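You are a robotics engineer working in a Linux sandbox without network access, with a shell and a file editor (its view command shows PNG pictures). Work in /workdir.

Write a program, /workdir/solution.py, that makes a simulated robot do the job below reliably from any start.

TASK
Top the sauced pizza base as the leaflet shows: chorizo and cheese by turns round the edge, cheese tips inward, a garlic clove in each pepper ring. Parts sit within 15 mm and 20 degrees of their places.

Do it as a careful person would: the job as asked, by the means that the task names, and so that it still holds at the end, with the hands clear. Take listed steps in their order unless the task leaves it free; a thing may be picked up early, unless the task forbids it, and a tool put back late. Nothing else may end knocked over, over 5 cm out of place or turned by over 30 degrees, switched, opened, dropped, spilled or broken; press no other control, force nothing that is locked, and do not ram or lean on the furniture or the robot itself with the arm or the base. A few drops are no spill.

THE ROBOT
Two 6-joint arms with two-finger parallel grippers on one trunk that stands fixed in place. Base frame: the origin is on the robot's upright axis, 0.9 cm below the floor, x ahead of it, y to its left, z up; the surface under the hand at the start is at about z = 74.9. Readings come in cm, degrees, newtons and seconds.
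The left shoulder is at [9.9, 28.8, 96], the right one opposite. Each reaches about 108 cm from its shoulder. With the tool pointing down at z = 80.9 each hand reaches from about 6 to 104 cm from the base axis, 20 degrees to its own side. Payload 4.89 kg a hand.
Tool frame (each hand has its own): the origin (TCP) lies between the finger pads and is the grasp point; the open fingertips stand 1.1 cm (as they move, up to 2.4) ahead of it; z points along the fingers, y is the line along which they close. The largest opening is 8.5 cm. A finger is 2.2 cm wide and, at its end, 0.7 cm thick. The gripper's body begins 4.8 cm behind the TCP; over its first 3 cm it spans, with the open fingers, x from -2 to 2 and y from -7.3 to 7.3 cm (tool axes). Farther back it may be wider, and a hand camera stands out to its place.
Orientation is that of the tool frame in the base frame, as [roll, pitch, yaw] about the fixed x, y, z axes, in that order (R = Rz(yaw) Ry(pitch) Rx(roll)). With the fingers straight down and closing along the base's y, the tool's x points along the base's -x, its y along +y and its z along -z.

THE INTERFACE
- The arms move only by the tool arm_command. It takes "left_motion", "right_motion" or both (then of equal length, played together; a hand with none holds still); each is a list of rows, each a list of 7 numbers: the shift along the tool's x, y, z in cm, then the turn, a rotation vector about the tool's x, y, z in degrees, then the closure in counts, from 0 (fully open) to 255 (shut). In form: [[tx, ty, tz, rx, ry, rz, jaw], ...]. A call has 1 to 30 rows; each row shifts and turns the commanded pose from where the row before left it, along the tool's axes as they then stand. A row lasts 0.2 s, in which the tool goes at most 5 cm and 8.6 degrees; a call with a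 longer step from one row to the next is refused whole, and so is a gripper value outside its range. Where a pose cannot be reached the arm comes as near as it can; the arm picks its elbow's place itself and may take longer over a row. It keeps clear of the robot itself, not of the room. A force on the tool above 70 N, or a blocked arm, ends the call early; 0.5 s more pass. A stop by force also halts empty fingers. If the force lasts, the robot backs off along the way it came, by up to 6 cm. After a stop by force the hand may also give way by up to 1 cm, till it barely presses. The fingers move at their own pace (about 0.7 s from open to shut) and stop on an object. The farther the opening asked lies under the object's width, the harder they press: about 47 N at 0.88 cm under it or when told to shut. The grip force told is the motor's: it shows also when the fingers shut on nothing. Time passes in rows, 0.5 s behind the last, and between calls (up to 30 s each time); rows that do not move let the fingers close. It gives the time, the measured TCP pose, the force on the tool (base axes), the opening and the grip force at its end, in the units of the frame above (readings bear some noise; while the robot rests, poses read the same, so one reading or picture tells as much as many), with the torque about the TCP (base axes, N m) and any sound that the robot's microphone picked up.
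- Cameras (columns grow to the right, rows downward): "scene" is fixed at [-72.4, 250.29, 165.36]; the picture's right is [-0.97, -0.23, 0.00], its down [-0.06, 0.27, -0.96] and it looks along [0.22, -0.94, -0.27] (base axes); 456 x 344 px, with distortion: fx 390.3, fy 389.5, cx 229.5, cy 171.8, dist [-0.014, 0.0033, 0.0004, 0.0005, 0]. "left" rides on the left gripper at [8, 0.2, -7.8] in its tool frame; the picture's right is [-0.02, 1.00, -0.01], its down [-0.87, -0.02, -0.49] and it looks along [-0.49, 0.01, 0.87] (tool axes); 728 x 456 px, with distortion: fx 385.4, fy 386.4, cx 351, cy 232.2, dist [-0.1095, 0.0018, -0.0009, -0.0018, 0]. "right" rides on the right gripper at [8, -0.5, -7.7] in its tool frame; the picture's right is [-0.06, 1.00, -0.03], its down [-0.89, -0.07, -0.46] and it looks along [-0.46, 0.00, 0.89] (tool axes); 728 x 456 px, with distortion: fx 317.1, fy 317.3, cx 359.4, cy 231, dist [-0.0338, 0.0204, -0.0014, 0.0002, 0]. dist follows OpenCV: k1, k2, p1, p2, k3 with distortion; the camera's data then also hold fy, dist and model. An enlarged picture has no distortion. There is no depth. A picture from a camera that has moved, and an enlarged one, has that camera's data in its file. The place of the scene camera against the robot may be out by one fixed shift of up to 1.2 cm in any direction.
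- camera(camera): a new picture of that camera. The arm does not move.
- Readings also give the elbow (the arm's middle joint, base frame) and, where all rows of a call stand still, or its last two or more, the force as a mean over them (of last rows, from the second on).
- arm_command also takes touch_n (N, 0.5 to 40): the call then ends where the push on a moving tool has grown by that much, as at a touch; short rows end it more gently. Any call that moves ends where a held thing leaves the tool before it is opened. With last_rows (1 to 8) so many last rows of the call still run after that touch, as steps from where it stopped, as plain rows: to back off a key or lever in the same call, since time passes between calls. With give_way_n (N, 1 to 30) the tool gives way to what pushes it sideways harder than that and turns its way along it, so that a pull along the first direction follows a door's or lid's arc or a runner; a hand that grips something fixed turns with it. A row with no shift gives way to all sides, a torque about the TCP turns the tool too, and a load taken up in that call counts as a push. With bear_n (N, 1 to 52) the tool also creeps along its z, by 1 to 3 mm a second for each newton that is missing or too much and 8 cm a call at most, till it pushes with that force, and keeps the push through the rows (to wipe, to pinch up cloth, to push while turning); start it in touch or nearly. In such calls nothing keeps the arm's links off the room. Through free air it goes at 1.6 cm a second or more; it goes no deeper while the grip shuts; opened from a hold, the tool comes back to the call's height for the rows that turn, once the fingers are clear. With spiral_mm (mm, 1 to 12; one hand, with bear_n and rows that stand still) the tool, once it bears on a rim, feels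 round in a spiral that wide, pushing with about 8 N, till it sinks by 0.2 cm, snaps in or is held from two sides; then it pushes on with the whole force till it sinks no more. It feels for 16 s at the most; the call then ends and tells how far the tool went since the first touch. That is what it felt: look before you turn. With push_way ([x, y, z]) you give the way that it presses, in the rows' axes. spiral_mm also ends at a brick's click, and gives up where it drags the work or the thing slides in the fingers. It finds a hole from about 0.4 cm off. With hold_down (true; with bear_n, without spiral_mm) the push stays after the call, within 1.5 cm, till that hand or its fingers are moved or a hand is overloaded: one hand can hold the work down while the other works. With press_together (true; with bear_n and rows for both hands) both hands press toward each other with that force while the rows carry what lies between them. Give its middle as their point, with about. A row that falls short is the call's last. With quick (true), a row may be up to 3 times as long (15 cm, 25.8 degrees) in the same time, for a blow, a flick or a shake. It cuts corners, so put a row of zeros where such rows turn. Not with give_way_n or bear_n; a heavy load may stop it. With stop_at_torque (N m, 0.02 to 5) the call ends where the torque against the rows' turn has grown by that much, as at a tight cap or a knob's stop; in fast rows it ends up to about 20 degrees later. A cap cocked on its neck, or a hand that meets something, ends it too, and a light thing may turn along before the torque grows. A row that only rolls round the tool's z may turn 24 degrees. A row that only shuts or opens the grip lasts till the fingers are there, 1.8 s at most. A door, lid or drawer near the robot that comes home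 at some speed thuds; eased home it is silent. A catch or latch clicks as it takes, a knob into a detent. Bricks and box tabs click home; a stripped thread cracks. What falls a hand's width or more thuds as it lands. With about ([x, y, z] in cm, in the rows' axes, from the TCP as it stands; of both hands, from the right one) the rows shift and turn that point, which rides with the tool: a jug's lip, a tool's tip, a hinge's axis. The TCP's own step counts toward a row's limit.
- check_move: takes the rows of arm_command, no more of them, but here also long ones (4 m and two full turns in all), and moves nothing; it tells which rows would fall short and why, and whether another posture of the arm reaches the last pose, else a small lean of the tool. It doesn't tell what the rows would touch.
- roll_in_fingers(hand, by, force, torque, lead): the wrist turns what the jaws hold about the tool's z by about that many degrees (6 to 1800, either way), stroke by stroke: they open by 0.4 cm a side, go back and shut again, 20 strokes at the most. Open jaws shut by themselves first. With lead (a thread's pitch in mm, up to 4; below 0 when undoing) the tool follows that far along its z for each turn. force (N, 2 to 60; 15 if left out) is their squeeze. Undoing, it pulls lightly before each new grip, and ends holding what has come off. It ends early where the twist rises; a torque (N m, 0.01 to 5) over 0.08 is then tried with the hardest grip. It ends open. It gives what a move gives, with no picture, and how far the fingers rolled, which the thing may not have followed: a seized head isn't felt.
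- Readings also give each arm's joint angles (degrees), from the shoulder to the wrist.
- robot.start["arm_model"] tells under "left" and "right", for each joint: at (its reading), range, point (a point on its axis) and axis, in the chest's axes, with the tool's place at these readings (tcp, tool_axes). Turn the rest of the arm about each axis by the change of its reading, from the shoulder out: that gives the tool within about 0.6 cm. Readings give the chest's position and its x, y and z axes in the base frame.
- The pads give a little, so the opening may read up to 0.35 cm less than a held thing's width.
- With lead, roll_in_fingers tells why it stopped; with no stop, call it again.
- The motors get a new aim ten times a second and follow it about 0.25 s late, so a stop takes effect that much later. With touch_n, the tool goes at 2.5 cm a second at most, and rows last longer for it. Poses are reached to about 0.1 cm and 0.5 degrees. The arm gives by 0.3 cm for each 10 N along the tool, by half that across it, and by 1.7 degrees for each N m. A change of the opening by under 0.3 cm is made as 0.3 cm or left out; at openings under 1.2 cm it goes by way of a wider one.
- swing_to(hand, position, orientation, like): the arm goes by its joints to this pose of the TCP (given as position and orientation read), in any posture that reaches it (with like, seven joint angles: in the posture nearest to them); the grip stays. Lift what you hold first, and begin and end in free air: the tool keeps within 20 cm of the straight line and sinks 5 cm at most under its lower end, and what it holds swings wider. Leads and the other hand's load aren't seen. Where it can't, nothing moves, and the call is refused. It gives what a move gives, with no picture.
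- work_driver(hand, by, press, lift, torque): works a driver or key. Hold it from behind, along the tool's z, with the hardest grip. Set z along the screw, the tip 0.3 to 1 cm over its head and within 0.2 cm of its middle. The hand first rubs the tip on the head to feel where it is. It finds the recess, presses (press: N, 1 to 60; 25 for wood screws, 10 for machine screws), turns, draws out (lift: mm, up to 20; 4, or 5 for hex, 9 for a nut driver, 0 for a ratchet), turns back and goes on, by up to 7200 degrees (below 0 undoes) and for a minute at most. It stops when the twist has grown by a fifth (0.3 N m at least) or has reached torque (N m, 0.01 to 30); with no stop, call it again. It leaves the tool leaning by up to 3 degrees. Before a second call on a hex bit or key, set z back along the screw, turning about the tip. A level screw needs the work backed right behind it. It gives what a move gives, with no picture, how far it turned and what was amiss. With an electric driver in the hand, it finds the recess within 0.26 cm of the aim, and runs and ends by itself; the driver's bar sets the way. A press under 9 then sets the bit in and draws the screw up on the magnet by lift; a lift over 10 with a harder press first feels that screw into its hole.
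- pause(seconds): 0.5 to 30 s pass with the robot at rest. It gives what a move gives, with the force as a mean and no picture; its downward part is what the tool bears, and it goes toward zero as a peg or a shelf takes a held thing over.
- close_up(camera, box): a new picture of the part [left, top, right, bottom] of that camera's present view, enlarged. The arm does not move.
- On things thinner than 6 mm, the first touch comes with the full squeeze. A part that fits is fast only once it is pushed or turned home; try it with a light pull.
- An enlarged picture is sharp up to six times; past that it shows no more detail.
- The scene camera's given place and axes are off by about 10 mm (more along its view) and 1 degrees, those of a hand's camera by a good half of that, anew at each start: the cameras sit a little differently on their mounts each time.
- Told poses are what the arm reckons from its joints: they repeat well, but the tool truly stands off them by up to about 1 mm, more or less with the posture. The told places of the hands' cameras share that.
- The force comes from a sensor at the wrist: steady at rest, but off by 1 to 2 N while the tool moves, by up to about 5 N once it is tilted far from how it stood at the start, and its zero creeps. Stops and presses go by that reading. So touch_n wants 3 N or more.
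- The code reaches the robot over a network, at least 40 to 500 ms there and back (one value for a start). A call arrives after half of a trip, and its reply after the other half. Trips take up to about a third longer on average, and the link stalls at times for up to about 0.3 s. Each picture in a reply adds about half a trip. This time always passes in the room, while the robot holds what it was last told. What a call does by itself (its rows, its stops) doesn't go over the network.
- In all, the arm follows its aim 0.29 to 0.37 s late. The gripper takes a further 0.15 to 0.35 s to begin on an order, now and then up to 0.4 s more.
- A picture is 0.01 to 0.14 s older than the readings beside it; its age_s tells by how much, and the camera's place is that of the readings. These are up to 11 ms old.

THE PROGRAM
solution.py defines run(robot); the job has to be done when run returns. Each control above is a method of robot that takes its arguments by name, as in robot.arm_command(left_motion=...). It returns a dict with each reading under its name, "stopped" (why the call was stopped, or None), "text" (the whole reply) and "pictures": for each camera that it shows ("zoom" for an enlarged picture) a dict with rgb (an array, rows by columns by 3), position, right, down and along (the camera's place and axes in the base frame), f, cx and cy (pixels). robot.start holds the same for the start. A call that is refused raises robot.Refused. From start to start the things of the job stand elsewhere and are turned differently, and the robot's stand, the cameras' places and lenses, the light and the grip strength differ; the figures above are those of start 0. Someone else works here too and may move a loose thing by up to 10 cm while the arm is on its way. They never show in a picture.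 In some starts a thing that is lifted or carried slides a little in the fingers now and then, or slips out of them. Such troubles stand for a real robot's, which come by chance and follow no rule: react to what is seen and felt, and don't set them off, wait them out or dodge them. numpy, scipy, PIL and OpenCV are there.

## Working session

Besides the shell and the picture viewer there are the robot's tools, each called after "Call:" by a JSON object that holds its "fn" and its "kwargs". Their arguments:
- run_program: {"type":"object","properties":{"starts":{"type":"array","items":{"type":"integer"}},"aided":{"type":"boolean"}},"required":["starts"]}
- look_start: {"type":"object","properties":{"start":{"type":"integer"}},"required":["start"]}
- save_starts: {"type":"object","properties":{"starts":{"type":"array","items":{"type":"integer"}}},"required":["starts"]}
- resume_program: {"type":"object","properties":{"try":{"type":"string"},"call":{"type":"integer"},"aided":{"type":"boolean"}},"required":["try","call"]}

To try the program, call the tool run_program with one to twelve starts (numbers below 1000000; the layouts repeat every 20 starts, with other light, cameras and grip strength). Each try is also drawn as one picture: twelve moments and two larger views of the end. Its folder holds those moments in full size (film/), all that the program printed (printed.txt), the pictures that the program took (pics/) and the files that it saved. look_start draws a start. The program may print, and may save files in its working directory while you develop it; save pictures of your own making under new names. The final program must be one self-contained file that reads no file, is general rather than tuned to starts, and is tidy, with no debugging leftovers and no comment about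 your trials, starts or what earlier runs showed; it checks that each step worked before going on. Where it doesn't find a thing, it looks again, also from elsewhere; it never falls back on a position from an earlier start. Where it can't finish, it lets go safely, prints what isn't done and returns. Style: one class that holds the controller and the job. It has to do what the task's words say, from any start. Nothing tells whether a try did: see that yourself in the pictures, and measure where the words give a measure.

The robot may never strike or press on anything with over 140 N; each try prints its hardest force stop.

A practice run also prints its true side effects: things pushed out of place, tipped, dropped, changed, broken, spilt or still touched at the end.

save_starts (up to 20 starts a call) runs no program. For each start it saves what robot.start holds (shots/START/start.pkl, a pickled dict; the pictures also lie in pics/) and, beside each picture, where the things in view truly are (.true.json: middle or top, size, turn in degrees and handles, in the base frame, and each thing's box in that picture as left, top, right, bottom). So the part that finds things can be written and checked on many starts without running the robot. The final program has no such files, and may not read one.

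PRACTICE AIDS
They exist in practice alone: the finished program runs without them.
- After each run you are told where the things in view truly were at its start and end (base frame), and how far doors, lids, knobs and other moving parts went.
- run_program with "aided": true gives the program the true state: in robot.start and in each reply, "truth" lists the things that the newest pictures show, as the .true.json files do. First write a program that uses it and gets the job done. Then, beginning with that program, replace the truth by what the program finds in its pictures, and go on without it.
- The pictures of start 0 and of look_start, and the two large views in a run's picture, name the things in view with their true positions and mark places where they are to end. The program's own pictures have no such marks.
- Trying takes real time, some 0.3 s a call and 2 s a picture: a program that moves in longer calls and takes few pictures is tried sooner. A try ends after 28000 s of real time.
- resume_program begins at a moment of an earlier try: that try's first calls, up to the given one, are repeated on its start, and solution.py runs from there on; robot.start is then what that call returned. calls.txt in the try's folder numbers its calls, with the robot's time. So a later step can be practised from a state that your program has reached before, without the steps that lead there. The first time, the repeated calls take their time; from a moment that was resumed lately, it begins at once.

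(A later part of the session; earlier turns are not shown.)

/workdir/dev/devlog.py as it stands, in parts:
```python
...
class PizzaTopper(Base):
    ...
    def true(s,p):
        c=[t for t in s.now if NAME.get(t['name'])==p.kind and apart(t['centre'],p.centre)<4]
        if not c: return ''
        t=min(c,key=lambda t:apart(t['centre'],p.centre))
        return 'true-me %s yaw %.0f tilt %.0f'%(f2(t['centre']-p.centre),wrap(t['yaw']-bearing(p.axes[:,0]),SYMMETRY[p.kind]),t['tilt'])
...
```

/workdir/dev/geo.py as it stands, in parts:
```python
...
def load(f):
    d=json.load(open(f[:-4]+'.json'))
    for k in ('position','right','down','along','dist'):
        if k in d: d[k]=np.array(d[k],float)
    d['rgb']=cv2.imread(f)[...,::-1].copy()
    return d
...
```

View /workdir/dev/ends0.png

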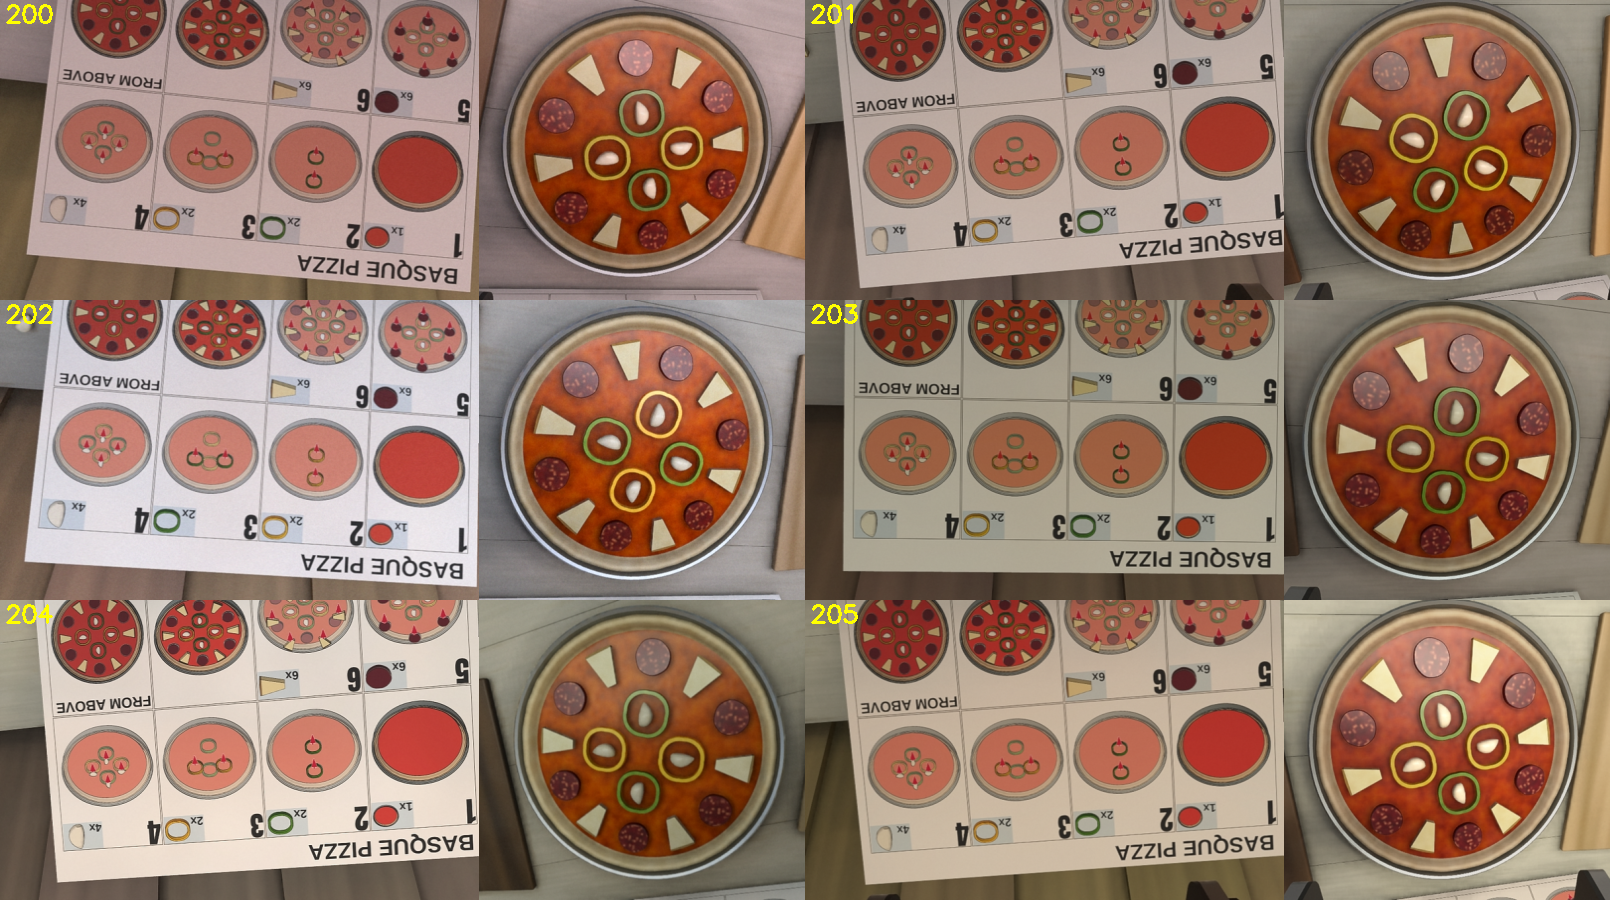

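View /workdir/dev/ends1.png

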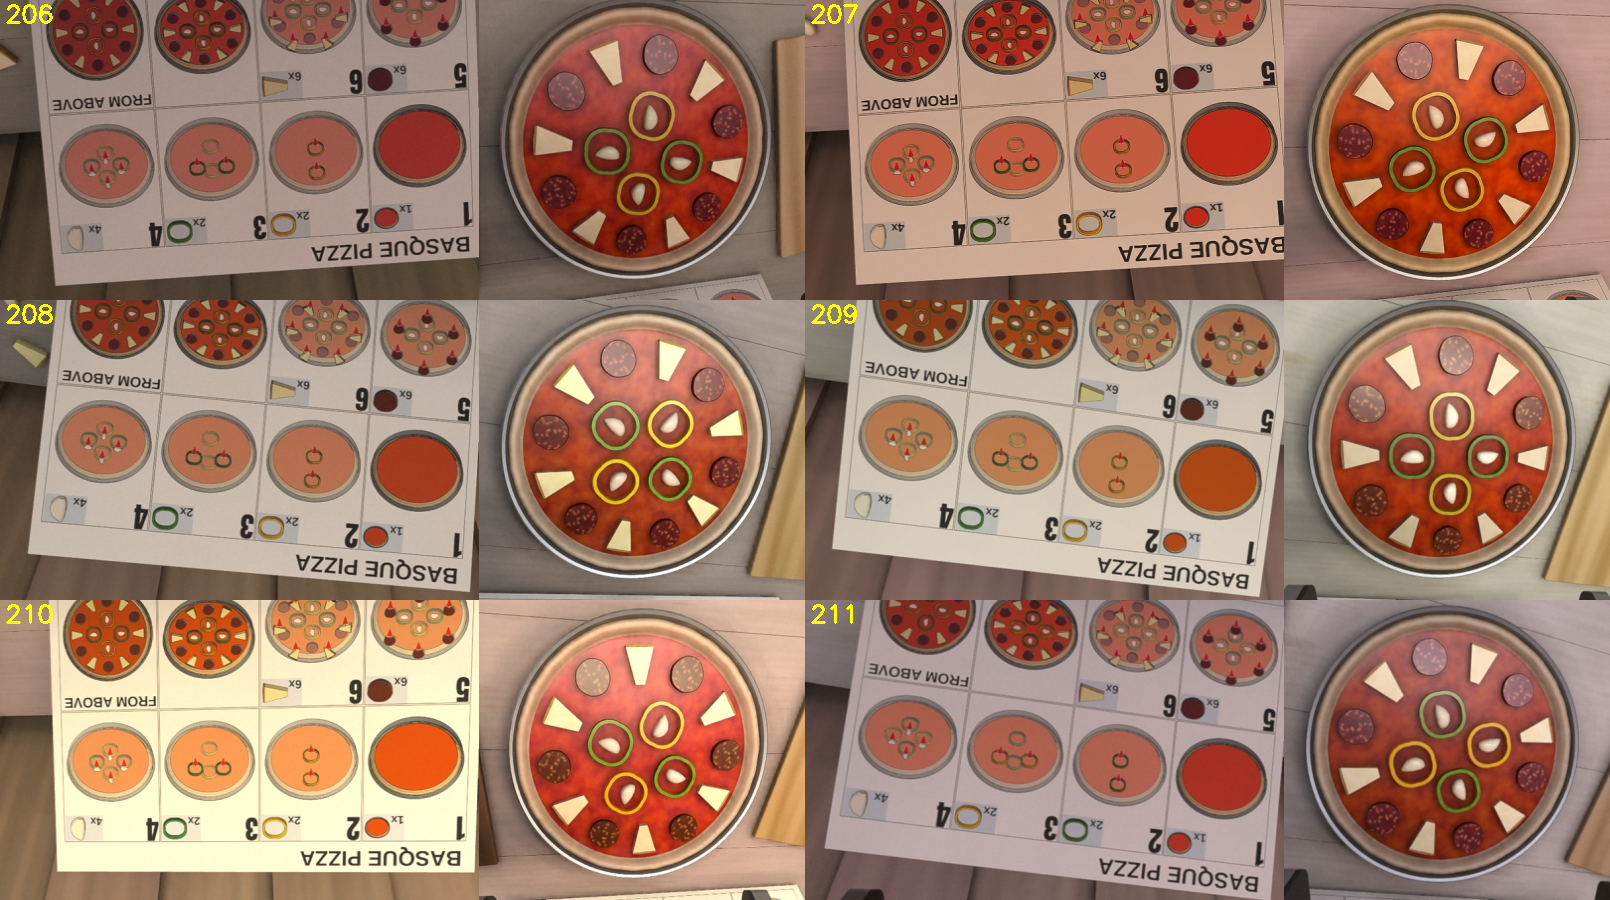

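```bash
cd /workdir; cat > dev/base.py <<'E'
import json,glob,sys
for s in sys.argv[1:]:
    seen={}
    for f in sorted(glob.glob('/workdir/shots/%s/pics/*.true.json'%s)):
        for t in json.load(open(f))['things']:
            if any(w in t['name'] for w in ('pizza','base','pan')): seen[t['name']]={k:v for k,v in t.items() if k not in ('box','name')}
    print(s,seen)
E
python3 dev/base.py 200 201 202 203 204 205 206 207 208 209 210 211 | cut -c1-420
```

```text
200 {}
201 {}
202 {}
203 {}
204 {}
205 {}
206 {}
207 {}
208 {}
209 {}
210 {}
211 {}
```

Call:
{"fn": "run_program", "kwargs": {"starts": [212,213,214,215,216,217,218,219,221,226,236,241], "aided": false}}

```text
start 212: the program ran to its end; ended at 944 s after 461 calls; force stops 0; side effects: none; picture: runs/039_start212/film.png
truly, at the start (base frame, cm): chorizo slice middle [43.9, 20.2, 74.8], turned 120.0 degrees; sheep cheese piece middle [53.8, -29.3, 74.9], turned 52.0 degrees; chorizo slice middle [51.3, 25.1, 74.8], turned 4.0 degrees; sheep cheese piece middle [52.9, -14.2, 74.9], turned -26.0 degrees; chorizo slice middle [83.4, 38.8, 76.1], turned 155.0 degrees; sheep cheese piece middle [75.2, -11.3, 74.9], turned 108.0 degrees; chorizo slice middle [51.4, 41.5, 74.8], turned 31.0 degrees; sheep cheese piece middle [51.8, 9.0, 74.9], turned -180.0 degrees; chorizo slice middle [68.6, 26.2, 76.1], turned -121.0 degrees; sheep cheese piece middle [54.6, -7.5, 74.9], turned 11.0 degrees; chorizo slice middle [80.5, 24.0, 75.5], turned 32.0 degrees; sheep cheese piece middle [68.9, -35.6, 76.1], turned -123.0 degrees; green pepper ring middle [70.2, 41.3, 76.1], turned -15.0 degrees; garlic clove middle [93.0, 42.1, 75.0], turned -34.0 degrees; yellow pepper ring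 middle [79.8, -19.6, 76.1], turned 32.0 degrees; garlic clove middle [95.5, -23.8, 75.0], turned -18.0 degrees
truly, at the end (base frame, cm): chorizo slice middle [64.5, -1.0, 76.1], turned -178.0 degrees; sheep cheese piece middle [81.9, 8.9, 76.1], turned 15.0 degrees; chorizo slice middle [82.0, 3.6, 76.1], turned -5.0 degrees; sheep cheese piece middle [69.2, -3.3, 76.1], turned -105.0 degrees; chorizo slice middle [79.4, 13.7, 76.1], turned -160.0 degrees; sheep cheese piece middle [74.7, 16.0, 76.1], turned 75.0 degrees; chorizo slice middle [61.8, 9.2, 76.1], turned -5.0 degrees; sheep cheese piece middle [62.2, 3.7, 76.1], turned -165.0 degrees; chorizo slice middle [74.6, -3.7, 76.1], turned 161.0 degrees; sheep cheese piece middle [64.9, 13.7, 76.1], turned 134.0 degrees; chorizo slice middle [69.5, 16.3, 76.1], turned 56.0 degrees; sheep cheese piece middle [79.2, -0.9, 76.1], turned -45.0 degrees; green pepper ring middle [76.2, 5.3, 76.1], turned -109.0 degrees; garlic clove middle [76.4, 5.6, 76.3], turned -13.0 degrees; yellow pepper ring middle [73.3, 10.7, 76.1], turned 70.0 degrees; garlic clove middle [70.8, 2.4, 76.3], turned -102.0 degrees
The pizza is topped as the leaflet shows.

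start 213: the program ran to its end; ended at 1098 s after 513 calls; force stops 0; side effects: none; picture: runs/039_start213/film.png
truly, at the start (base frame, cm): chorizo slice middle [53.9, 29.8, 74.3], turned 75.0 degrees; sheep cheese piece middle [61.7, -31.2, 75.4], turned 126.0 degrees; chorizo slice middle [43.9, 38.3, 74.3], turned -99.0 degrees; sheep cheese piece middle [72.8, -15.0, 75.4], turned -149.0 degrees; chorizo slice middle [77.1, 41.3, 75.4], turned -122.0 degrees; sheep cheese piece middle [98.0, -23.3, 74.3], turned 2.0 degrees; chorizo slice middle [72.4, 26.6, 75.4], turned 40.0 degrees; sheep cheese piece middle [76.7, -38.9, 74.3], turned -34.0 degrees; chorizo slice middle [100.7, 35.2, 74.3], turned -157.0 degrees; chorizo slice middle [56.6, 23.4, 74.3], turned 174.0 degrees; sheep cheese piece middle [58.4, -13.0, 74.3], turned 106.0 degrees; green pepper ring middle [70.1, 53.2, 74.3], turned -106.0 degrees; garlic clove middle [90.5, 39.5, 75.6], turned 125.0 degrees; yellow pepper ring middle [77.7, -21.4, 75.4], turned -60.0 degrees; garlic clove middle [91.7, -18.1, 74.5], turned -168.0 degrees; green pepper ring middle [78.9, -32.6, 75.4], turned 16.0 degrees
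truly, at the end (base frame, cm): chorizo slice middle [80.3, -2.2, 75.4], turned 21.0 degrees; sheep cheese piece middle [72.3, 14.1, 75.5], turned 101.0 degrees; chorizo slice middle [70.9, -4.2, 75.4], turned 127.0 degrees; sheep cheese piece middle [75.9, -4.2, 75.5], turned -79.0 degrees; chorizo slice middle [77.1, 13.9, 75.4], turned -68.0 degrees; sheep cheese piece middle [81.0, 10.9, 75.5], turned 43.0 degrees; chorizo slice middle [67.8, 12.1, 75.4], turned -4.0 degrees; sheep cheese piece middle [66.9, -1.2, 75.5], turned -139.0 degrees; chorizo slice middle [83.5, 6.7, 75.4], turned -113.0 degrees; sheep cheese piece middle [82.8, 1.7, 75.5], turned -19.0 degrees; chorizo slice middle [64.6, 3.1, 75.4], turned -166.0 degrees; sheep cheese piece middle [65.3, 7.8, 75.5], turned 161.0 degrees; green pepper ring middle [71.4, 8.0, 75.5], turned -139.0 degrees; garlic clove middle [76.6, 2.0, 75.6], turned -49.0 degrees; yellow pepper ring middle [71.0, 2.2, 75.5], turned -53.0 degrees; garlic clove middle [71.0, 2.4, 75.6], turned -139.0 degrees
The pizza is topped as the leaflet shows.

start 214: the program ran to its end; ended at 1020 s after 456 calls; force stops 0; side effects: none; picture: runs/039_start214/film.png
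truly, at the start (base frame, cm): chorizo slice middle [43.8, 11.1, 74.9], turned 86.0 degrees; sheep cheese piece middle [47.6, -21.6, 75.0], turned -59.0 degrees; chorizo slice middle [95.3, 36.5, 74.9], turned -157.0 degrees; sheep cheese piece middle [50.7, -8.9, 75.0], turned -166.0 degrees; chorizo slice middle [85.0, 36.9, 74.9], turned -42.0 degrees; sheep cheese piece middle [71.6, -51.8, 75.8], turned 123.0 degrees; chorizo slice middle [61.5, 24.1, 76.1], turned -36.0 degrees; sheep cheese piece middle [87.3, -44.5, 76.2], turned -48.0 degrees; chorizo slice middle [49.6, 34.0, 74.9], turned 79.0 degrees; sheep cheese piece middle [64.7, -44.4, 76.2], turned -78.0 degrees; chorizo slice middle [92.7, 22.9, 74.9], turned -93.0 degrees; sheep cheese piece middle [63.0, -32.7, 76.2], turned 64.0 degrees; yellow pepper ring middle [78.0, -31.0, 76.2], turned 119.0 degrees; garlic clove middle [86.4, 28.4, 76.3], turned 76.0 degrees; green pepper ring middle [78.5, 24.7, 76.2], turned 54.0 degrees; garlic clove middle [85.5, -34.3, 76.3], turned -92.0 degrees
truly, at the end (base frame, cm): chorizo slice middle [81.3, -12.5, 76.1], turned 86.0 degrees; sheep cheese piece middle [66.8, -1.3, 76.1], turned 127.0 degrees; chorizo slice middle [63.5, -4.9, 76.1], turned 176.0 degrees; sheep cheese piece middle [63.0, -9.9, 76.1], turned -173.0 degrees; chorizo slice middle [73.6, -18.0, 76.1], turned -131.0 degrees; sheep cheese piece middle [78.0, -16.0, 76.1], turned -55.0 degrees; chorizo slice middle [64.6, -14.5, 76.1], turned 1.0 degrees; sheep cheese piece middle [68.6, -17.3, 76.1], turned -113.0 degrees; chorizo slice middle [71.2, 0.8, 76.1], turned -11.0 degrees; sheep cheese piece middle [81.6, -7.6, 76.1], turned 7.0 degrees; chorizo slice middle [79.9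, -2.9, 76.1], turned -59.0 degrees; sheep cheese piece middle [76.0, 0.0, 76.1], turned 67.0 degrees; yellow pepper ring middle [69.2, -11.1, 76.1], turned 124.0 degrees; garlic clove middle [74.9, -11.8, 76.3], turned -49.0 degrees; green pepper ring middle [74.9, -11.9, 76.1], turned 39.0 degrees; garlic clove middle [75.5, -6.2, 76.3], turned 36.0 degrees
The pizza is topped as the leaflet shows.

start 215: the program ran to its end; ended at 1244 s after 517 calls; force stops 0; side effects: none; picture: runs/039_start215/film.png
truly, at the start (base frame, cm): chorizo slice middle [71.3, 24.1, 75.2], turned -109.0 degrees; sheep cheese piece middle [78.9, -25.0, 75.3], turned 28.0 degrees; chorizo slice middle [58.5, 3.3, 73.9], turned -68.0 degrees; sheep cheese piece middle [77.8, -48.5, 74.0], turned 170.0 degrees; chorizo slice middle [76.3, 36.1, 75.2], turned 32.0 degrees; sheep cheese piece middle [66.5, -31.8, 75.3], turned -68.0 degrees; chorizo slice middle [53.8, 20.8, 73.9], turned -25.0 degrees; sheep cheese piece middle [58.3, -18.4, 74.0], turned -131.0 degrees; chorizo slice middle [55.6, 11.2, 73.9], turned -158.0 degrees; sheep cheese piece middle [106.9, -25.7, 74.0], turned -110.0 degrees; chorizo slice middle [57.0, -10.3, 73.9], turned 102.0 degrees; sheep cheese piece middle [85.7, -38.5, 75.3], turned 135.0 degrees; green pepper ring middle [83.4, 28.4, 75.3], turned -1.0 degrees; garlic clove middle [88.9, 42.4, 74.1], turned 152.0 degrees; yellow pepper ring middle [80.3, 20.7, 75.3], turned -49.0 degrees; garlic clove middle [90.4, -23.0, 75.4], turned -32.0 degrees
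truly, at the end (base frame, cm): chorizo slice middle [68.6, 5.7, 75.2], turned -124.0 degrees; sheep cheese piece middle [72.3, 9.6, 75.2], turned 125.0 degrees; chorizo slice middle [87.2, -2.9, 75.2], turned -73.0 degrees; sheep cheese piece middle [88.0, 2.4, 75.2], turned 5.0 degrees; chorizo slice middle [77.0, 11.8, 75.2], turned -60.0 degrees; sheep cheese piece middle [83.7, -6.9, 75.2], turned -55.0 degrees; chorizo slice middle [86.4, 7.3, 75.2], turned 19.0 degrees; sheep cheese piece middle [73.8, -7.7, 75.2], turned -115.0 degrees; chorizo slice middle [78.9, -9.0, 75.2], turned 129.0 degrees; sheep cheese piece middle [82.2, 10.4, 75.2], turned 65.0 degrees; chorizo slice middle [69.5, -4.5, 75.2], turned 121.0 degrees; sheep cheese piece middle [68.0, 0.5, 75.2], turned -175.0 degrees; green pepper ring middle [74.0, 3.2, 75.2], turned -21.0 degrees; garlic clove middle [74.1, 3.2, 75.4], turned 155.0 degrees; yellow pepper ring middle [79.8, 5.3, 75.2], turned -26.0 degrees; garlic clove middle [79.7, 5.4, 75.4], turned 66.0 degrees
The pizza is topped as the leaflet shows.

start 216: the program ran to its end; ended at 1126 s after 507 calls; force stops 0; side effects: none; picture: runs/039_start216/film.png
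truly, at the start (base frame, cm): chorizo slice middle [85.7, 41.4, 75.1], turned 116.0 degrees; sheep cheese piece middle [84.1, -27.5, 75.2], turned -54.0 degrees; chorizo slice middle [47.0, 43.2, 74.0], turned -112.0 degrees; chorizo slice middle [83.8, 32.2, 75.1], turned -109.0 degrees; sheep cheese piece middle [48.7, -9.3, 74.0], turned 70.0 degrees; chorizo slice middle [51.1, 30.6, 74.0], turned 74.0 degrees; sheep cheese piece middle [99.3, -21.2, 74.0], turned -66.0 degrees; chorizo slice middle [58.1, 29.4, 75.1], turned 150.0 degrees; sheep cheese piece middle [104.4, -13.0, 74.0], turned 38.0 degrees; chorizo slice middle [65.2, 45.4, 75.1], turned 92.0 degrees; sheep cheese piece middle [72.6, -37.3, 74.0], turned -120.0 degrees; green pepper ring middle [78.4, -14.0, 75.2], turned 119.0 degrees; garlic clove middle [83.5, 46.4, 75.3], turned -9.0 degrees; yellow pepper ring middle [75.8, 46.5, 75.2], turned -99.0 degrees; garlic clove middle [82.5, -8.1, 75.3], turned -20.0 degrees; green pepper ring middle [79.0, -20.7, 75.2], turned 46.0 degrees
truly, at the end (base frame, cm): chorizo slice middle [82.3, 14.3, 75.1], turned 129.0 degrees; sheep cheese piece middle [68.8, 2.4, 75.2], turned -123.0 degrees; chorizo slice middle [65.5, 5.8, 75.1], turned -112.0 degrees; sheep cheese piece middle [83.1, 9.3, 75.2], turned -3.0 degrees; chorizo slice middle [66.0, 15.2, 75.1], turned -153.0 degrees; sheep cheese piece middle [79.0, 17.6, 75.2], turned 57.0 degrees; chorizo slice middle [73.3, 0.7, 75.1], turned -22.0 degrees; sheep cheese piece middle [69.8, 18.2, 75.2], turned 117.0 degrees; chorizo slice middle [74.5, 19.5, 75.1], turned 59.0 degrees; sheep cheese piece middle [77.9, 1.8, 75.2], turned -62.0 degrees; chorizo slice middle [81.7, 4.9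, 75.1], turned 45.0 degrees; sheep cheese piece middle [64.8, 10.6, 75.2], turned 176.0 degrees; green pepper ring middle [77.5, 11.8, 75.2], turned -158.0 degrees; garlic clove middle [75.8, 6.7, 75.3], turned -61.0 degrees; yellow pepper ring middle [75.7, 6.5, 75.1], turned -143.0 degrees; garlic clove middle [77.6, 12.0, 75.3], turned 28.0 degrees
The pizza is topped as the leaflet shows.

start 217: the program ran to its end; ended at 1005 s after 457 calls; force stops 0; side effects: none; picture: runs/039_start217/film.png
truly, at the start (base frame, cm): chorizo slice middle [46.3, 22.1, 75.3], turned -24.0 degrees; sheep cheese piece middle [81.9, -15.9, 76.5], turned 49.0 degrees; chorizo slice middle [61.2, 37.8, 76.4], turned -102.0 degrees; sheep cheese piece middle [60.7, -31.5, 76.5], turned 71.0 degrees; chorizo slice middle [52.5, 24.9, 75.3], turned -6.0 degrees; sheep cheese piece middle [86.4, -42.9, 75.3], turned 116.0 degrees; chorizo slice middle [71.3, 52.9, 75.3], turned -128.0 degrees; sheep cheese piece middle [102.1, -23.0, 75.3], turned -98.0 degrees; chorizo slice middle [78.6, 43.9, 76.4], turned 68.0 degrees; sheep cheese piece middle [74.0, -44.4, 75.3], turned 127.0 degrees; chorizo slice middle [71.6, 43.7, 76.4], turned 46.0 degrees; sheep cheese piece middle [73.9, -25.4, 76.5], turned 118.0 degrees; green pepper ring middle [77.8, -36.9, 76.5], turned -57.0 degrees; garlic clove middle [90.3, 30.2, 75.5], turned 164.0 degrees; yellow pepper ring middle [74.3, -16.5, 76.5], turned -170.0 degrees; garlic clove middle [94.2, -26.6, 75.5], turned -62.0 degrees
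truly, at the end (base frame, cm): chorizo slice middle [63.9, 0.7, 76.4], turned -8.0 degrees; sheep cheese piece middle [79.8, 9.2, 76.5], turned 44.0 degrees; chorizo slice middle [75.7, 12.0, 76.4], turned -35.0 degrees; sheep cheese piece middle [66.7, -3.4, 76.5], turned -136.0 degrees; chorizo slice middle [70.5, -6.0, 76.4], turned -124.0 degrees; sheep cheese piece middle [81.8, 0.5, 76.5], turned -16.0 degrees; chorizo slice middle [79.7, -3.8, 76.4], turned 161.0 degrees; sheep cheese piece middle [75.4, -5.8, 76.5], turned -77.0 degrees; chorizo slice middle [82.2, 5.2, 76.4], turned 64.0 degrees; sheep cheese piece middle [70.9, 11.7, 76.5], turned 104.0 degrees; chorizo slice middle [66.6, 9.6, 76.4], turned -13.0 degrees; sheep cheese piece middle [64.5, 5.5, 76.5], turned 164.0 degrees; green pepper ring middle [69.3, 2.0, 76.5], turned 6.0 degrees; garlic clove middle [69.4, 2.1, 76.6], turned -165.0 degrees; yellow pepper ring middle [72.2, 6.7, 76.5], turned -66.0 degrees; garlic clove middle [77.1, 3.9, 76.6], turned 14.0 degrees
The pizza is topped as the leaflet shows.

start 218: the program ran to its end; ended at 1135 s after 508 calls; force stops 0; side effects: none; picture: runs/039_start218/film.png
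truly, at the start (base frame, cm): chorizo slice middle [46.0, 26.2, 73.8], turned -44.0 degrees; sheep cheese piece middle [45.2, 3.3, 73.9], turned 46.0 degrees; chorizo slice middle [88.6, 33.7, 73.8], turned -153.0 degrees; sheep cheese piece middle [82.2, -37.4, 74.5], turned -140.0 degrees; chorizo slice middle [65.4, 23.2, 75.0], turned 158.0 degrees; sheep cheese piece middle [58.6, -24.4, 75.0], turned -27.0 degrees; chorizo slice middle [57.3, 41.6, 75.0], turned -81.0 degrees; sheep cheese piece middle [70.5, -45.3, 73.9], turned 136.0 degrees; chorizo slice middle [77.7, 43.8, 75.0], turned 66.0 degrees; sheep cheese piece middle [35.3, -7.4, 73.9], turned 5.0 degrees; chorizo slice middle [44.5, 11.4, 73.8], turned -19.0 degrees; sheep cheese piece middle [62.2, -30.2, 75.0], turned -140.0 degrees; green pepper ring middle [71.0, 45.0, 75.0], turned 84.0 degrees; garlic clove middle [78.5, 36.6, 75.2], turned -134.0 degrees; yellow pepper ring middle [66.7, -21.6, 75.0], turned -76.0 degrees; garlic clove middle [73.2, -24.6, 75.2], turned 11.0 degrees
truly, at the end (base frame, cm): chorizo slice middle [68.8, 13.5, 75.1], turned -144.0 degrees; sheep cheese piece middle [73.4, 10.7, 75.1], turned 47.0 degrees; chorizo slice middle [74.3, -4.1, 75.1], turned 156.0 degrees; sheep cheese piece middle [63.2, 13.0, 75.1], turned 107.0 degrees; chorizo slice middle [56.3, 0.2, 75.1], turned -143.0 degrees; sheep cheese piece middle [59.5, -4.4, 75.1], turned -133.0 degrees; chorizo slice middle [64.1, -7.1, 75.1], turned 162.0 degrees; sheep cheese piece middle [69.4, -6.7, 75.1], turned -73.0 degrees; chorizo slice middle [58.7, 10.4, 75.1], turned 9.0 degrees; sheep cheese piece middle [56.4, 5.6, 75.1], turned 167.0 degrees; chorizo slice middle [76.7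, 6.3, 75.1], turned 27.0 degrees; sheep cheese piece middle [76.4, 0.9, 75.1], turned -13.0 degrees; green pepper ring middle [70.9, 4.6, 75.1], turned 106.0 degrees; garlic clove middle [62.1, 2.0, 75.3], turned -163.0 degrees; yellow pepper ring middle [65.2, 7.5, 75.1], turned 13.0 degrees; garlic clove middle [67.6, -1.1, 75.3], turned -72.0 degrees
The pizza is topped as the leaflet shows.

start 219: the program ran to its end; ended at 1083 s after 488 calls; force stops 0; side effects: none; picture: runs/039_start219/film.png
truly, at the start (base frame, cm): chorizo slice middle [56.1, 17.7, 75.1], turned -30.0 degrees; sheep cheese piece middle [60.3, 1.9, 75.1], turned 115.0 degrees; chorizo slice middle [69.9, 24.4, 76.3], turned 87.0 degrees; sheep cheese piece middle [71.4, -45.6, 75.1], turned -3.0 degrees; chorizo slice middle [62.7, 34.5, 75.1], turned -99.0 degrees; sheep cheese piece middle [60.1, -11.0, 75.1], turned -16.0 degrees; chorizo slice middle [78.7, 41.3, 76.3], turned 58.0 degrees; sheep cheese piece middle [68.2, -36.6, 76.3], turned -85.0 degrees; chorizo slice middle [56.7, 36.4, 75.1], turned -25.0 degrees; sheep cheese piece middle [104.2, -30.1, 75.1], turned -22.0 degrees; chorizo slice middle [78.4, 50.6, 75.1], turned 168.0 degrees; sheep cheese piece middle [64.8, -25.6, 76.3], turned 122.0 degrees; yellow pepper ring middle [81.5, -23.0, 76.3], turned 140.0 degrees; garlic clove middle [103.3, 40.9, 75.3], turned -45.0 degrees; green pepper ring middle [85.8, 40.2, 76.3], turned -115.0 degrees; garlic clove middle [95.2, -13.4, 75.3], turned -138.0 degrees
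truly, at the end (base frame, cm): chorizo slice middle [89.5, 6.2, 76.2], turned -1.0 degrees; sheep cheese piece middle [77.8, 12.6, 76.2], turned 105.0 degrees; chorizo slice middle [71.5, 1.4, 76.2], turned 111.0 degrees; sheep cheese piece middle [89.4, 1.6, 76.2], turned -15.0 degrees; chorizo slice middle [82.8, 12.9, 76.2], turned -26.0 degrees; sheep cheese piece middle [86.8, 10.5, 76.2], turned 46.0 degrees; chorizo slice middle [87.4, -2.8, 76.2], turned 12.0 degrees; sheep cheese piece middle [74.1, -2.5, 76.2], turned -135.0 degrees; chorizo slice middle [78.1, -5.3, 76.2], turned -138.0 degrees; sheep cheese piece middle [82.7, -4.7, 76.2], turned -73.0 degrees; chorizo slice middle [73.7, 10.5, 76.2], turned 104.0 degrees; sheep cheese piece middle [71.7, 6.3, 76.2], turned 165.0 degrees; yellow pepper ring middle [76.6, 2.8, 76.2], turned -169.0 degrees; garlic clove middle [84.5, 4.9, 76.4], turned 19.0 degrees; green pepper ring middle [81.6, 0.0, 76.2], turned -162.0 degrees; garlic clove middle [81.6, 0.1, 76.4], turned -74.0 degrees
The pizza is topped as the leaflet shows.

start 221: the program ran to its end; ended at 1184 s after 515 calls; force stops 0; side effects: none; picture: runs/039_start221/film.png
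truly, at the start (base frame, cm): chorizo slice middle [52.1, 5.8, 74.0], turned 141.0 degrees; sheep cheese piece middle [105.6, -32.6, 74.1], turned -18.0 degrees; chorizo slice middle [81.4, 15.3, 75.3], turned 60.0 degrees; sheep cheese piece middle [49.7, -14.8, 74.1], turned 144.0 degrees; chorizo slice middle [55.7, -7.8, 74.0], turned -99.0 degrees; sheep cheese piece middle [81.7, -54.1, 74.1], turned 22.0 degrees; chorizo slice middle [82.2, 32.6, 75.3], turned 149.0 degrees; sheep cheese piece middle [81.3, -26.5, 75.4], turned -175.0 degrees; chorizo slice middle [64.6, 24.3, 75.3], turned -137.0 degrees; sheep cheese piece middle [91.7, -26.0, 75.4], turned -136.0 degrees; chorizo slice middle [50.7, 25.3, 74.0], turned -3.0 degrees; sheep cheese piece middle [86.9, -44.9, 75.4], turned 131.0 degrees; green pepper ring middle [81.3, 41.4, 74.1], turned -44.0 degrees; garlic clove middle [93.3, 38.9, 74.2], turned 118.0 degrees; yellow pepper ring middle [83.6, 21.4, 75.4], turned 130.0 degrees; garlic clove middle [89.1, -19.6, 74.2], turned 175.0 degrees
truly, at the end (base frame, cm): chorizo slice middle [69.6, -11.0, 75.2], turned -155.0 degrees; sheep cheese piece middle [81.9, 4.5, 75.3], turned 68.0 degrees; chorizo slice middle [76.5, 5.6, 75.2], turned -13.0 degrees; sheep cheese piece middle [68.0, -5.9, 75.3], turned -173.0 degrees; chorizo slice middle [79.2, -15.0, 75.2], turned -130.0 degrees; sheep cheese piece middle [74.0, -13.8, 75.3], turned -113.0 degrees; chorizo slice middle [68.2, -0.6, 75.2], turned 130.0 degrees; sheep cheese piece middle [71.9, 3.3, 75.3], turned 127.0 degrees; chorizo slice middle [87.5, -8.7, 75.2], turned -149.0 degrees; sheep cheese piece middle [87.9, -3.4, 75.3], turned 7.0 degrees; chorizo slice middle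 [86.0, 1.6, 75.2], turned 40.0 degrees; sheep cheese piece middle [83.9, -12.6, 75.3], turned -53.0 degrees; green pepper ring middle [81.9, -6.4, 75.3], turned -112.0 degrees; garlic clove middle [74.0, -2.9, 75.4], turned 157.0 degrees; yellow pepper ring middle [76.2, -8.7, 75.3], turned 68.0 degrees; garlic clove middle [79.8, -0.5, 75.4], turned 65.0 degrees
The pizza is topped as the leaflet shows.

start 226: the program ran to its end; ended at 1120 s after 480 calls; force stops 0; side effects: none; picture: runs/039_start226/film.png
truly, at the start (base frame, cm): chorizo slice middle [64.7, 19.9, 75.8], turned 152.0 degrees; sheep cheese piece middle [78.1, -45.8, 75.8], turned 60.0 degrees; chorizo slice middle [47.0, 8.0, 74.6], turned 149.0 degrees; sheep cheese piece middle [74.9, -29.7, 75.8], turned -37.0 degrees; chorizo slice middle [69.7, 45.6, 74.6], turned -71.0 degrees; sheep cheese piece middle [73.8, -42.3, 75.8], turned 147.0 degrees; chorizo slice middle [72.9, 21.8, 75.8], turned 52.0 degrees; chorizo slice middle [62.5, 12.0, 74.6], turned 79.0 degrees; sheep cheese piece middle [73.0, -52.4, 74.6], turned -39.0 degrees; chorizo slice middle [101.6, 21.4, 74.6], turned -18.0 degrees; sheep cheese piece middle [47.7, -24.8, 74.6], turned -163.0 degrees; yellow pepper ring middle [82.2, 25.9, 75.8], turned 76.0 degrees; garlic clove middle [107.1, 26.6, 74.7], turned 69.0 degrees; green pepper ring middle [87.8, -41.1, 75.8], turned 119.0 degrees; garlic clove middle [97.6, -35.4, 74.7], turned 77.0 degrees; yellow pepper ring middle [76.8, 32.9, 75.8], turned 120.0 degrees
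truly, at the end (base frame, cm): chorizo slice middle [71.8, -12.3, 75.8], turned -151.0 degrees; sheep cheese piece middle [70.1, 1.9, 75.8], turned 143.0 degrees; chorizo slice middle [84.4, 4.1, 75.8], turned -132.0 degrees; sheep cheese piece middle [68.9, -8.1, 75.8], turned -158.0 degrees; chorizo slice middle [67.8, -2.9, 75.8], turned -97.0 degrees; sheep cheese piece middle [86.1, -10.3, 75.8], turned -38.0 degrees; chorizo slice middle [74.1, 5.3, 75.8], turned -13.0 degrees; sheep cheese piece middle [76.7, -14.2, 75.8], turned -98.0 degrees; chorizo slice middle [82.0, -13.8, 75.8], turned 14.0 degrees; sheep cheese piece middle [87.4, -0.4, 75.8], turned 22.0 degrees; chorizo slice middle [88.2, -5.5, 75.8], turned -18.0 degrees; sheep cheese piece middle [79.4, 5.7, 75.8], turned 82.0 degrees; yellow pepper ring middle [73.7, -3.7, 75.8], turned -8.0 degrees; garlic clove middle [77.6, -8.6, 76.0], turned -95.0 degrees; green pepper ring middle [78.6, 0.0, 75.8], turned 169.0 degrees; garlic clove middle [82.4, -4.9, 76.0], turned -7.0 degrees
The pizza is topped as the leaflet shows.

start 236: the program ran to its end; ended at 1188 s after 572 calls; force stops 0; side effects: none; picture: runs/039_start236/film.png
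truly, at the start (base frame, cm): chorizo slice middle [85.7, 41.4, 75.1], turned 116.0 degrees; sheep cheese piece middle [84.1, -27.5, 75.2], turned -54.0 degrees; sheep cheese piece middle [81.9, -36.1, 74.0], turned -73.0 degrees; chorizo slice middle [83.8, 32.2, 75.1], turned -109.0 degrees; sheep cheese piece middle [48.7, -9.3, 74.0], turned 70.0 degrees; chorizo slice middle [51.1, 30.6, 74.0], turned 74.0 degrees; sheep cheese piece middle [99.3, -21.2, 74.0], turned -66.0 degrees; chorizo slice middle [58.1, 29.4, 75.1], turned 150.0 degrees; sheep cheese piece middle [104.4, -13.0, 74.0], turned 38.0 degrees; chorizo slice middle [65.2, 45.4, 75.1], turned 92.0 degrees; sheep cheese piece middle [72.6, -37.3, 74.0], turned -120.0 degrees; green pepper ring middle [78.4, -14.0, 75.2], turned 119.0 degrees; garlic clove middle [83.5, 46.4, 75.3], turned -9.0 degrees; yellow pepper ring middle [75.8, 46.5, 75.2], turned -99.0 degrees; garlic clove middle [82.5, -8.1, 75.3], turned -20.0 degrees; green pepper ring middle [79.0, -20.7, 75.2], turned 46.0 degrees
truly, at the end (base frame, cm): chorizo slice middle [65.5, 5.6, 75.1], turned 136.0 degrees; sheep cheese piece middle [68.7, 2.4, 75.2], turned -124.0 degrees; chorizo slice middle [82.4, 14.1, 75.1], turned -107.0 degrees; sheep cheese piece middle [64.9, 10.7, 75.2], turned 176.0 degrees; chorizo slice middle [73.4, 0.5, 75.1], turned 161.0 degrees; sheep cheese piece middle [79.1, 17.5, 75.2], turned 56.0 degrees; chorizo slice middle [81.8, 4.7, 75.1], turned 34.0 degrees; sheep cheese piece middle [69.7, 18.1, 75.2], turned 116.0 degrees; chorizo slice middle [74.5, 19.4, 75.1], turned 60.0 degrees; sheep cheese piece middle [78.0, 2.0, 75.2], turned -63.0 degrees; chorizo slice middle [66.1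, 15.0, 75.1], turned 42.0 degrees; sheep cheese piece middle [83.1, 9.2, 75.2], turned -4.0 degrees; green pepper ring middle [70.4, 8.1, 75.2], turned -156.0 degrees; garlic clove middle [75.9, 6.3, 75.3], turned -64.0 degrees; yellow pepper ring middle [75.8, 6.3, 75.2], turned -153.0 degrees; garlic clove middle [77.6, 11.6, 75.3], turned 27.0 degrees
The pizza is topped as the leaflet shows.

start 241: the program ran to its end; ended at 1078 s after 509 calls; force stops 0; side effects: none; picture: runs/039_start241/film.png
truly, at the start (base frame, cm): chorizo slice middle [52.1, 5.8, 74.0], turned 141.0 degrees; sheep cheese piece middle [105.6, -32.6, 74.1], turned -18.0 degrees; chorizo slice middle [81.4, 15.3, 75.3], turned 60.0 degrees; sheep cheese piece middle [49.7, -14.8, 74.1], turned 144.0 degrees; chorizo slice middle [55.7, -7.8, 74.0], turned -99.0 degrees; sheep cheese piece middle [81.7, -54.1, 74.1], turned 22.0 degrees; chorizo slice middle [82.2, 32.6, 75.3], turned 149.0 degrees; sheep cheese piece middle [81.3, -26.5, 75.4], turned -175.0 degrees; chorizo slice middle [64.6, 24.3, 75.3], turned -137.0 degrees; sheep cheese piece middle [91.7, -26.0, 75.4], turned -136.0 degrees; chorizo slice middle [50.7, 25.3, 74.0], turned -3.0 degrees; sheep cheese piece middle [86.9, -44.9, 75.4], turned 131.0 degrees; green pepper ring middle [81.3, 41.4, 74.1], turned -44.0 degrees; garlic clove middle [92.0, 38.2, 74.2], turned 100.0 degrees; yellow pepper ring middle [83.6, 21.4, 75.4], turned 130.0 degrees; garlic clove middle [89.1, -19.6, 74.2], turned 175.0 degrees
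truly, at the end (base frame, cm): chorizo slice middle [76.6, 5.6, 75.2], turned 84.0 degrees; sheep cheese piece middle [81.7, 4.6, 75.3], turned 68.0 degrees; chorizo slice middle [69.6, -10.8, 75.2], turned 115.0 degrees; sheep cheese piece middle [87.8, -3.4, 75.3], turned 7.0 degrees; chorizo slice middle [87.4, -8.6, 75.2], turned -89.0 degrees; sheep cheese piece middle [73.9, -13.9, 75.3], turned -113.0 degrees; chorizo slice middle [86.2, 1.7, 75.2], turned -170.0 degrees; sheep cheese piece middle [68.0, -6.0, 75.3], turned -173.0 degrees; chorizo slice middle [79.0, -14.9, 75.2], turned 152.0 degrees; sheep cheese piece middle [84.0, -12.6, 75.3], turned -51.0 degrees; chorizo slice middle [68.4, -0.6, 75.2], turned -26.0 degrees; sheep cheese piece middle [71.9, 3.4, 75.3], turned 127.0 degrees; green pepper ring middle [81.7, -6.4, 75.3], turned -113.0 degrees; garlic clove middle [76.2, -8.5, 75.4], turned -112.0 degrees; yellow pepper ring middle [76.2, -8.6, 75.3], turned 67.0 degrees; garlic clove middle [73.8, -2.8, 75.4], turned 156.0 degrees
The pizza is topped as the leaflet shows.
```

```bash
cd /workdir/dev; cat > base2.py <<'E'
from off import *
import pickle,re
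out={}
for d in sorted(glob.glob('/workdir/runs/03[0-6]_*')+glob.glob('/workdir/runs/029_*')):
    n=int(d.split('start')[-1])
    if len(out.get(n%20,[]))>=2: continue
    try: D=pickle.load(open(d+'/data.pkl','rb'))
    except Exception as e: continue
    t=[t for t in D['T'] if 'pizza' in t['name'] or 'base' in t['name']]
    if t and D['pizza'] is not None:
        out.setdefault(n%20,[]).append((n,t[-1]['name'],t[-1]['centre'],t[-1]['yaw'],round(D['pizza'].scale,3),round(D['pizza'].yaw,1)))
for k in sorted(out): print(k,out[k])
E
timeout 500 python3 base2.py | cut -c1-260
```

```text
0 [(120, 'sauced pizza base', [71.4, -4.9, 76.6], -76.0, np.float64(1.025), np.float64(14.0))]
1 [(121, 'sauced pizza base', [77.9, -4.6, 75.3], -113.0, np.float64(0.994), np.float64(-23.0)), (5041, 'sauced pizza base', [77.9, -4.6, 75.3], -113.0, np.float64(0.993), np.float64(-22.5))]
2 [(2, 'sauced pizza base', [64.3, -8.8, 75.0], -103.0, np.float64(0.987), np.float64(-13.0)), (122, 'sauced pizza base', [64.3, -8.8, 75.0], -103.0, np.float64(0.987), np.float64(-13.0))]
3 [(3, 'sauced pizza base', [66.9, -6.1, 75.3], -95.0, np.float64(0.986), np.float64(-4.5)), (143, 'sauced pizza base', [66.9, -6.1, 75.3], -95.0, np.float64(0.986), np.float64(-4.5))]
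4 [(4, 'sauced pizza base', [71.0, 17.6, 75.8], -104.0, np.float64(0.97), np.float64(-14.0)), (144, 'sauced pizza base', [71.0, 17.6, 75.8], -104.0, np.float64(0.969), np.float64(-14.0))]
5 [(125, 'sauced pizza base', [70.1, 0.4, 75.1], -78.0, np.float64(1.03), np.float64(11.5))]
6 [(126, 'sauced pizza base', [78.0, -4.2, 75.8], -98.0, np.float64(0.997), np.float64(-7.5))]
7 [(7, 'sauced pizza base', [64.1, -4.0, 75.3], -67.0, np.float64(0.976), np.float64(23.5)), (127, 'sauced pizza base', [64.1, -4.0, 75.3], -67.0, np.float64(0.975), np.float64(23.5))]
8 [(128, 'sauced pizza base', [70.8, 2.4, 76.0], -130.0, np.float64(0.97), np.float64(-39.5))]
9 [(9, 'sauced pizza base', [74.4, -2.9, 75.1], -88.0, np.float64(1.033), np.float64(2.5)), (149, 'sauced pizza base', [74.4, -2.9, 75.1], -88.0, np.float64(1.032), np.float64(2.5))]
10 [(10, 'sauced pizza base', [76.3, -11.1, 76.5], -118.0, np.float64(1.018), np.float64(-27.5))]
11 [(11, 'sauced pizza base', [70.4, -8.3, 75.0], -72.0, np.float64(0.97), np.float64(18.0)), (151, 'sauced pizza base', [70.4, -8.3, 75.0], -72.0, np.float64(0.971), np.float64(18.0))]
12 [(12, 'sauced pizza base', [71.9, 6.2, 76.1], -106.0, np.float64(1.006), np.float64(-15.5)), (152, 'sauced pizza base', [71.9, 6.2, 76.1], -106.0, np.float64(1.006), np.float64(-15.5))]
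13 [(133, 'sauced pizza base', [73.9, 4.8, 75.4], -139.0, np.float64(0.918), np.float64(-49.0)), (153, 'sauced pizza base', [73.9, 4.8, 75.4], -139.0, np.float64(0.918), np.float64(-49.0))]
14 [(14, 'sauced pizza base', [72.3, -8.8, 76.1], -53.0, np.float64(0.923), np.float64(36.5)), (154, 'sauced pizza base', [72.3, -8.8, 76.1], -53.0, np.float64(0.923), np.float64(36.5))]
15 [(135, 'sauced pizza base', [77.9, 1.3, 75.2], -115.0, np.float64(0.994), np.float64(-25.0))]
16 [(16, 'sauced pizza base', [73.8, 9.8, 75.1], -64.0, np.float64(0.908), np.float64(26.5)), (136, 'sauced pizza base', [73.8, 9.8, 75.1], -64.0, np.float64(0.907), np.float64(26.5))]
17 [(17, 'sauced pizza base', [73.0, 3.0, 76.4], -76.0, np.float64(0.9), np.float64(14.0)), (137, 'sauced pizza base', [73.0, 3.0, 76.4], -76.0, np.float64(0.9), np.float64(14.0))]
18 [(138, 'sauced pizza base', [66.5, 3.2, 75.1], -73.0, np.float64(1.022), np.float64(17.0))]
19 [(19, 'sauced pizza base', [80.3, 3.8, 76.2], -75.0, np.float64(0.905), np.float64(15.5))]
```

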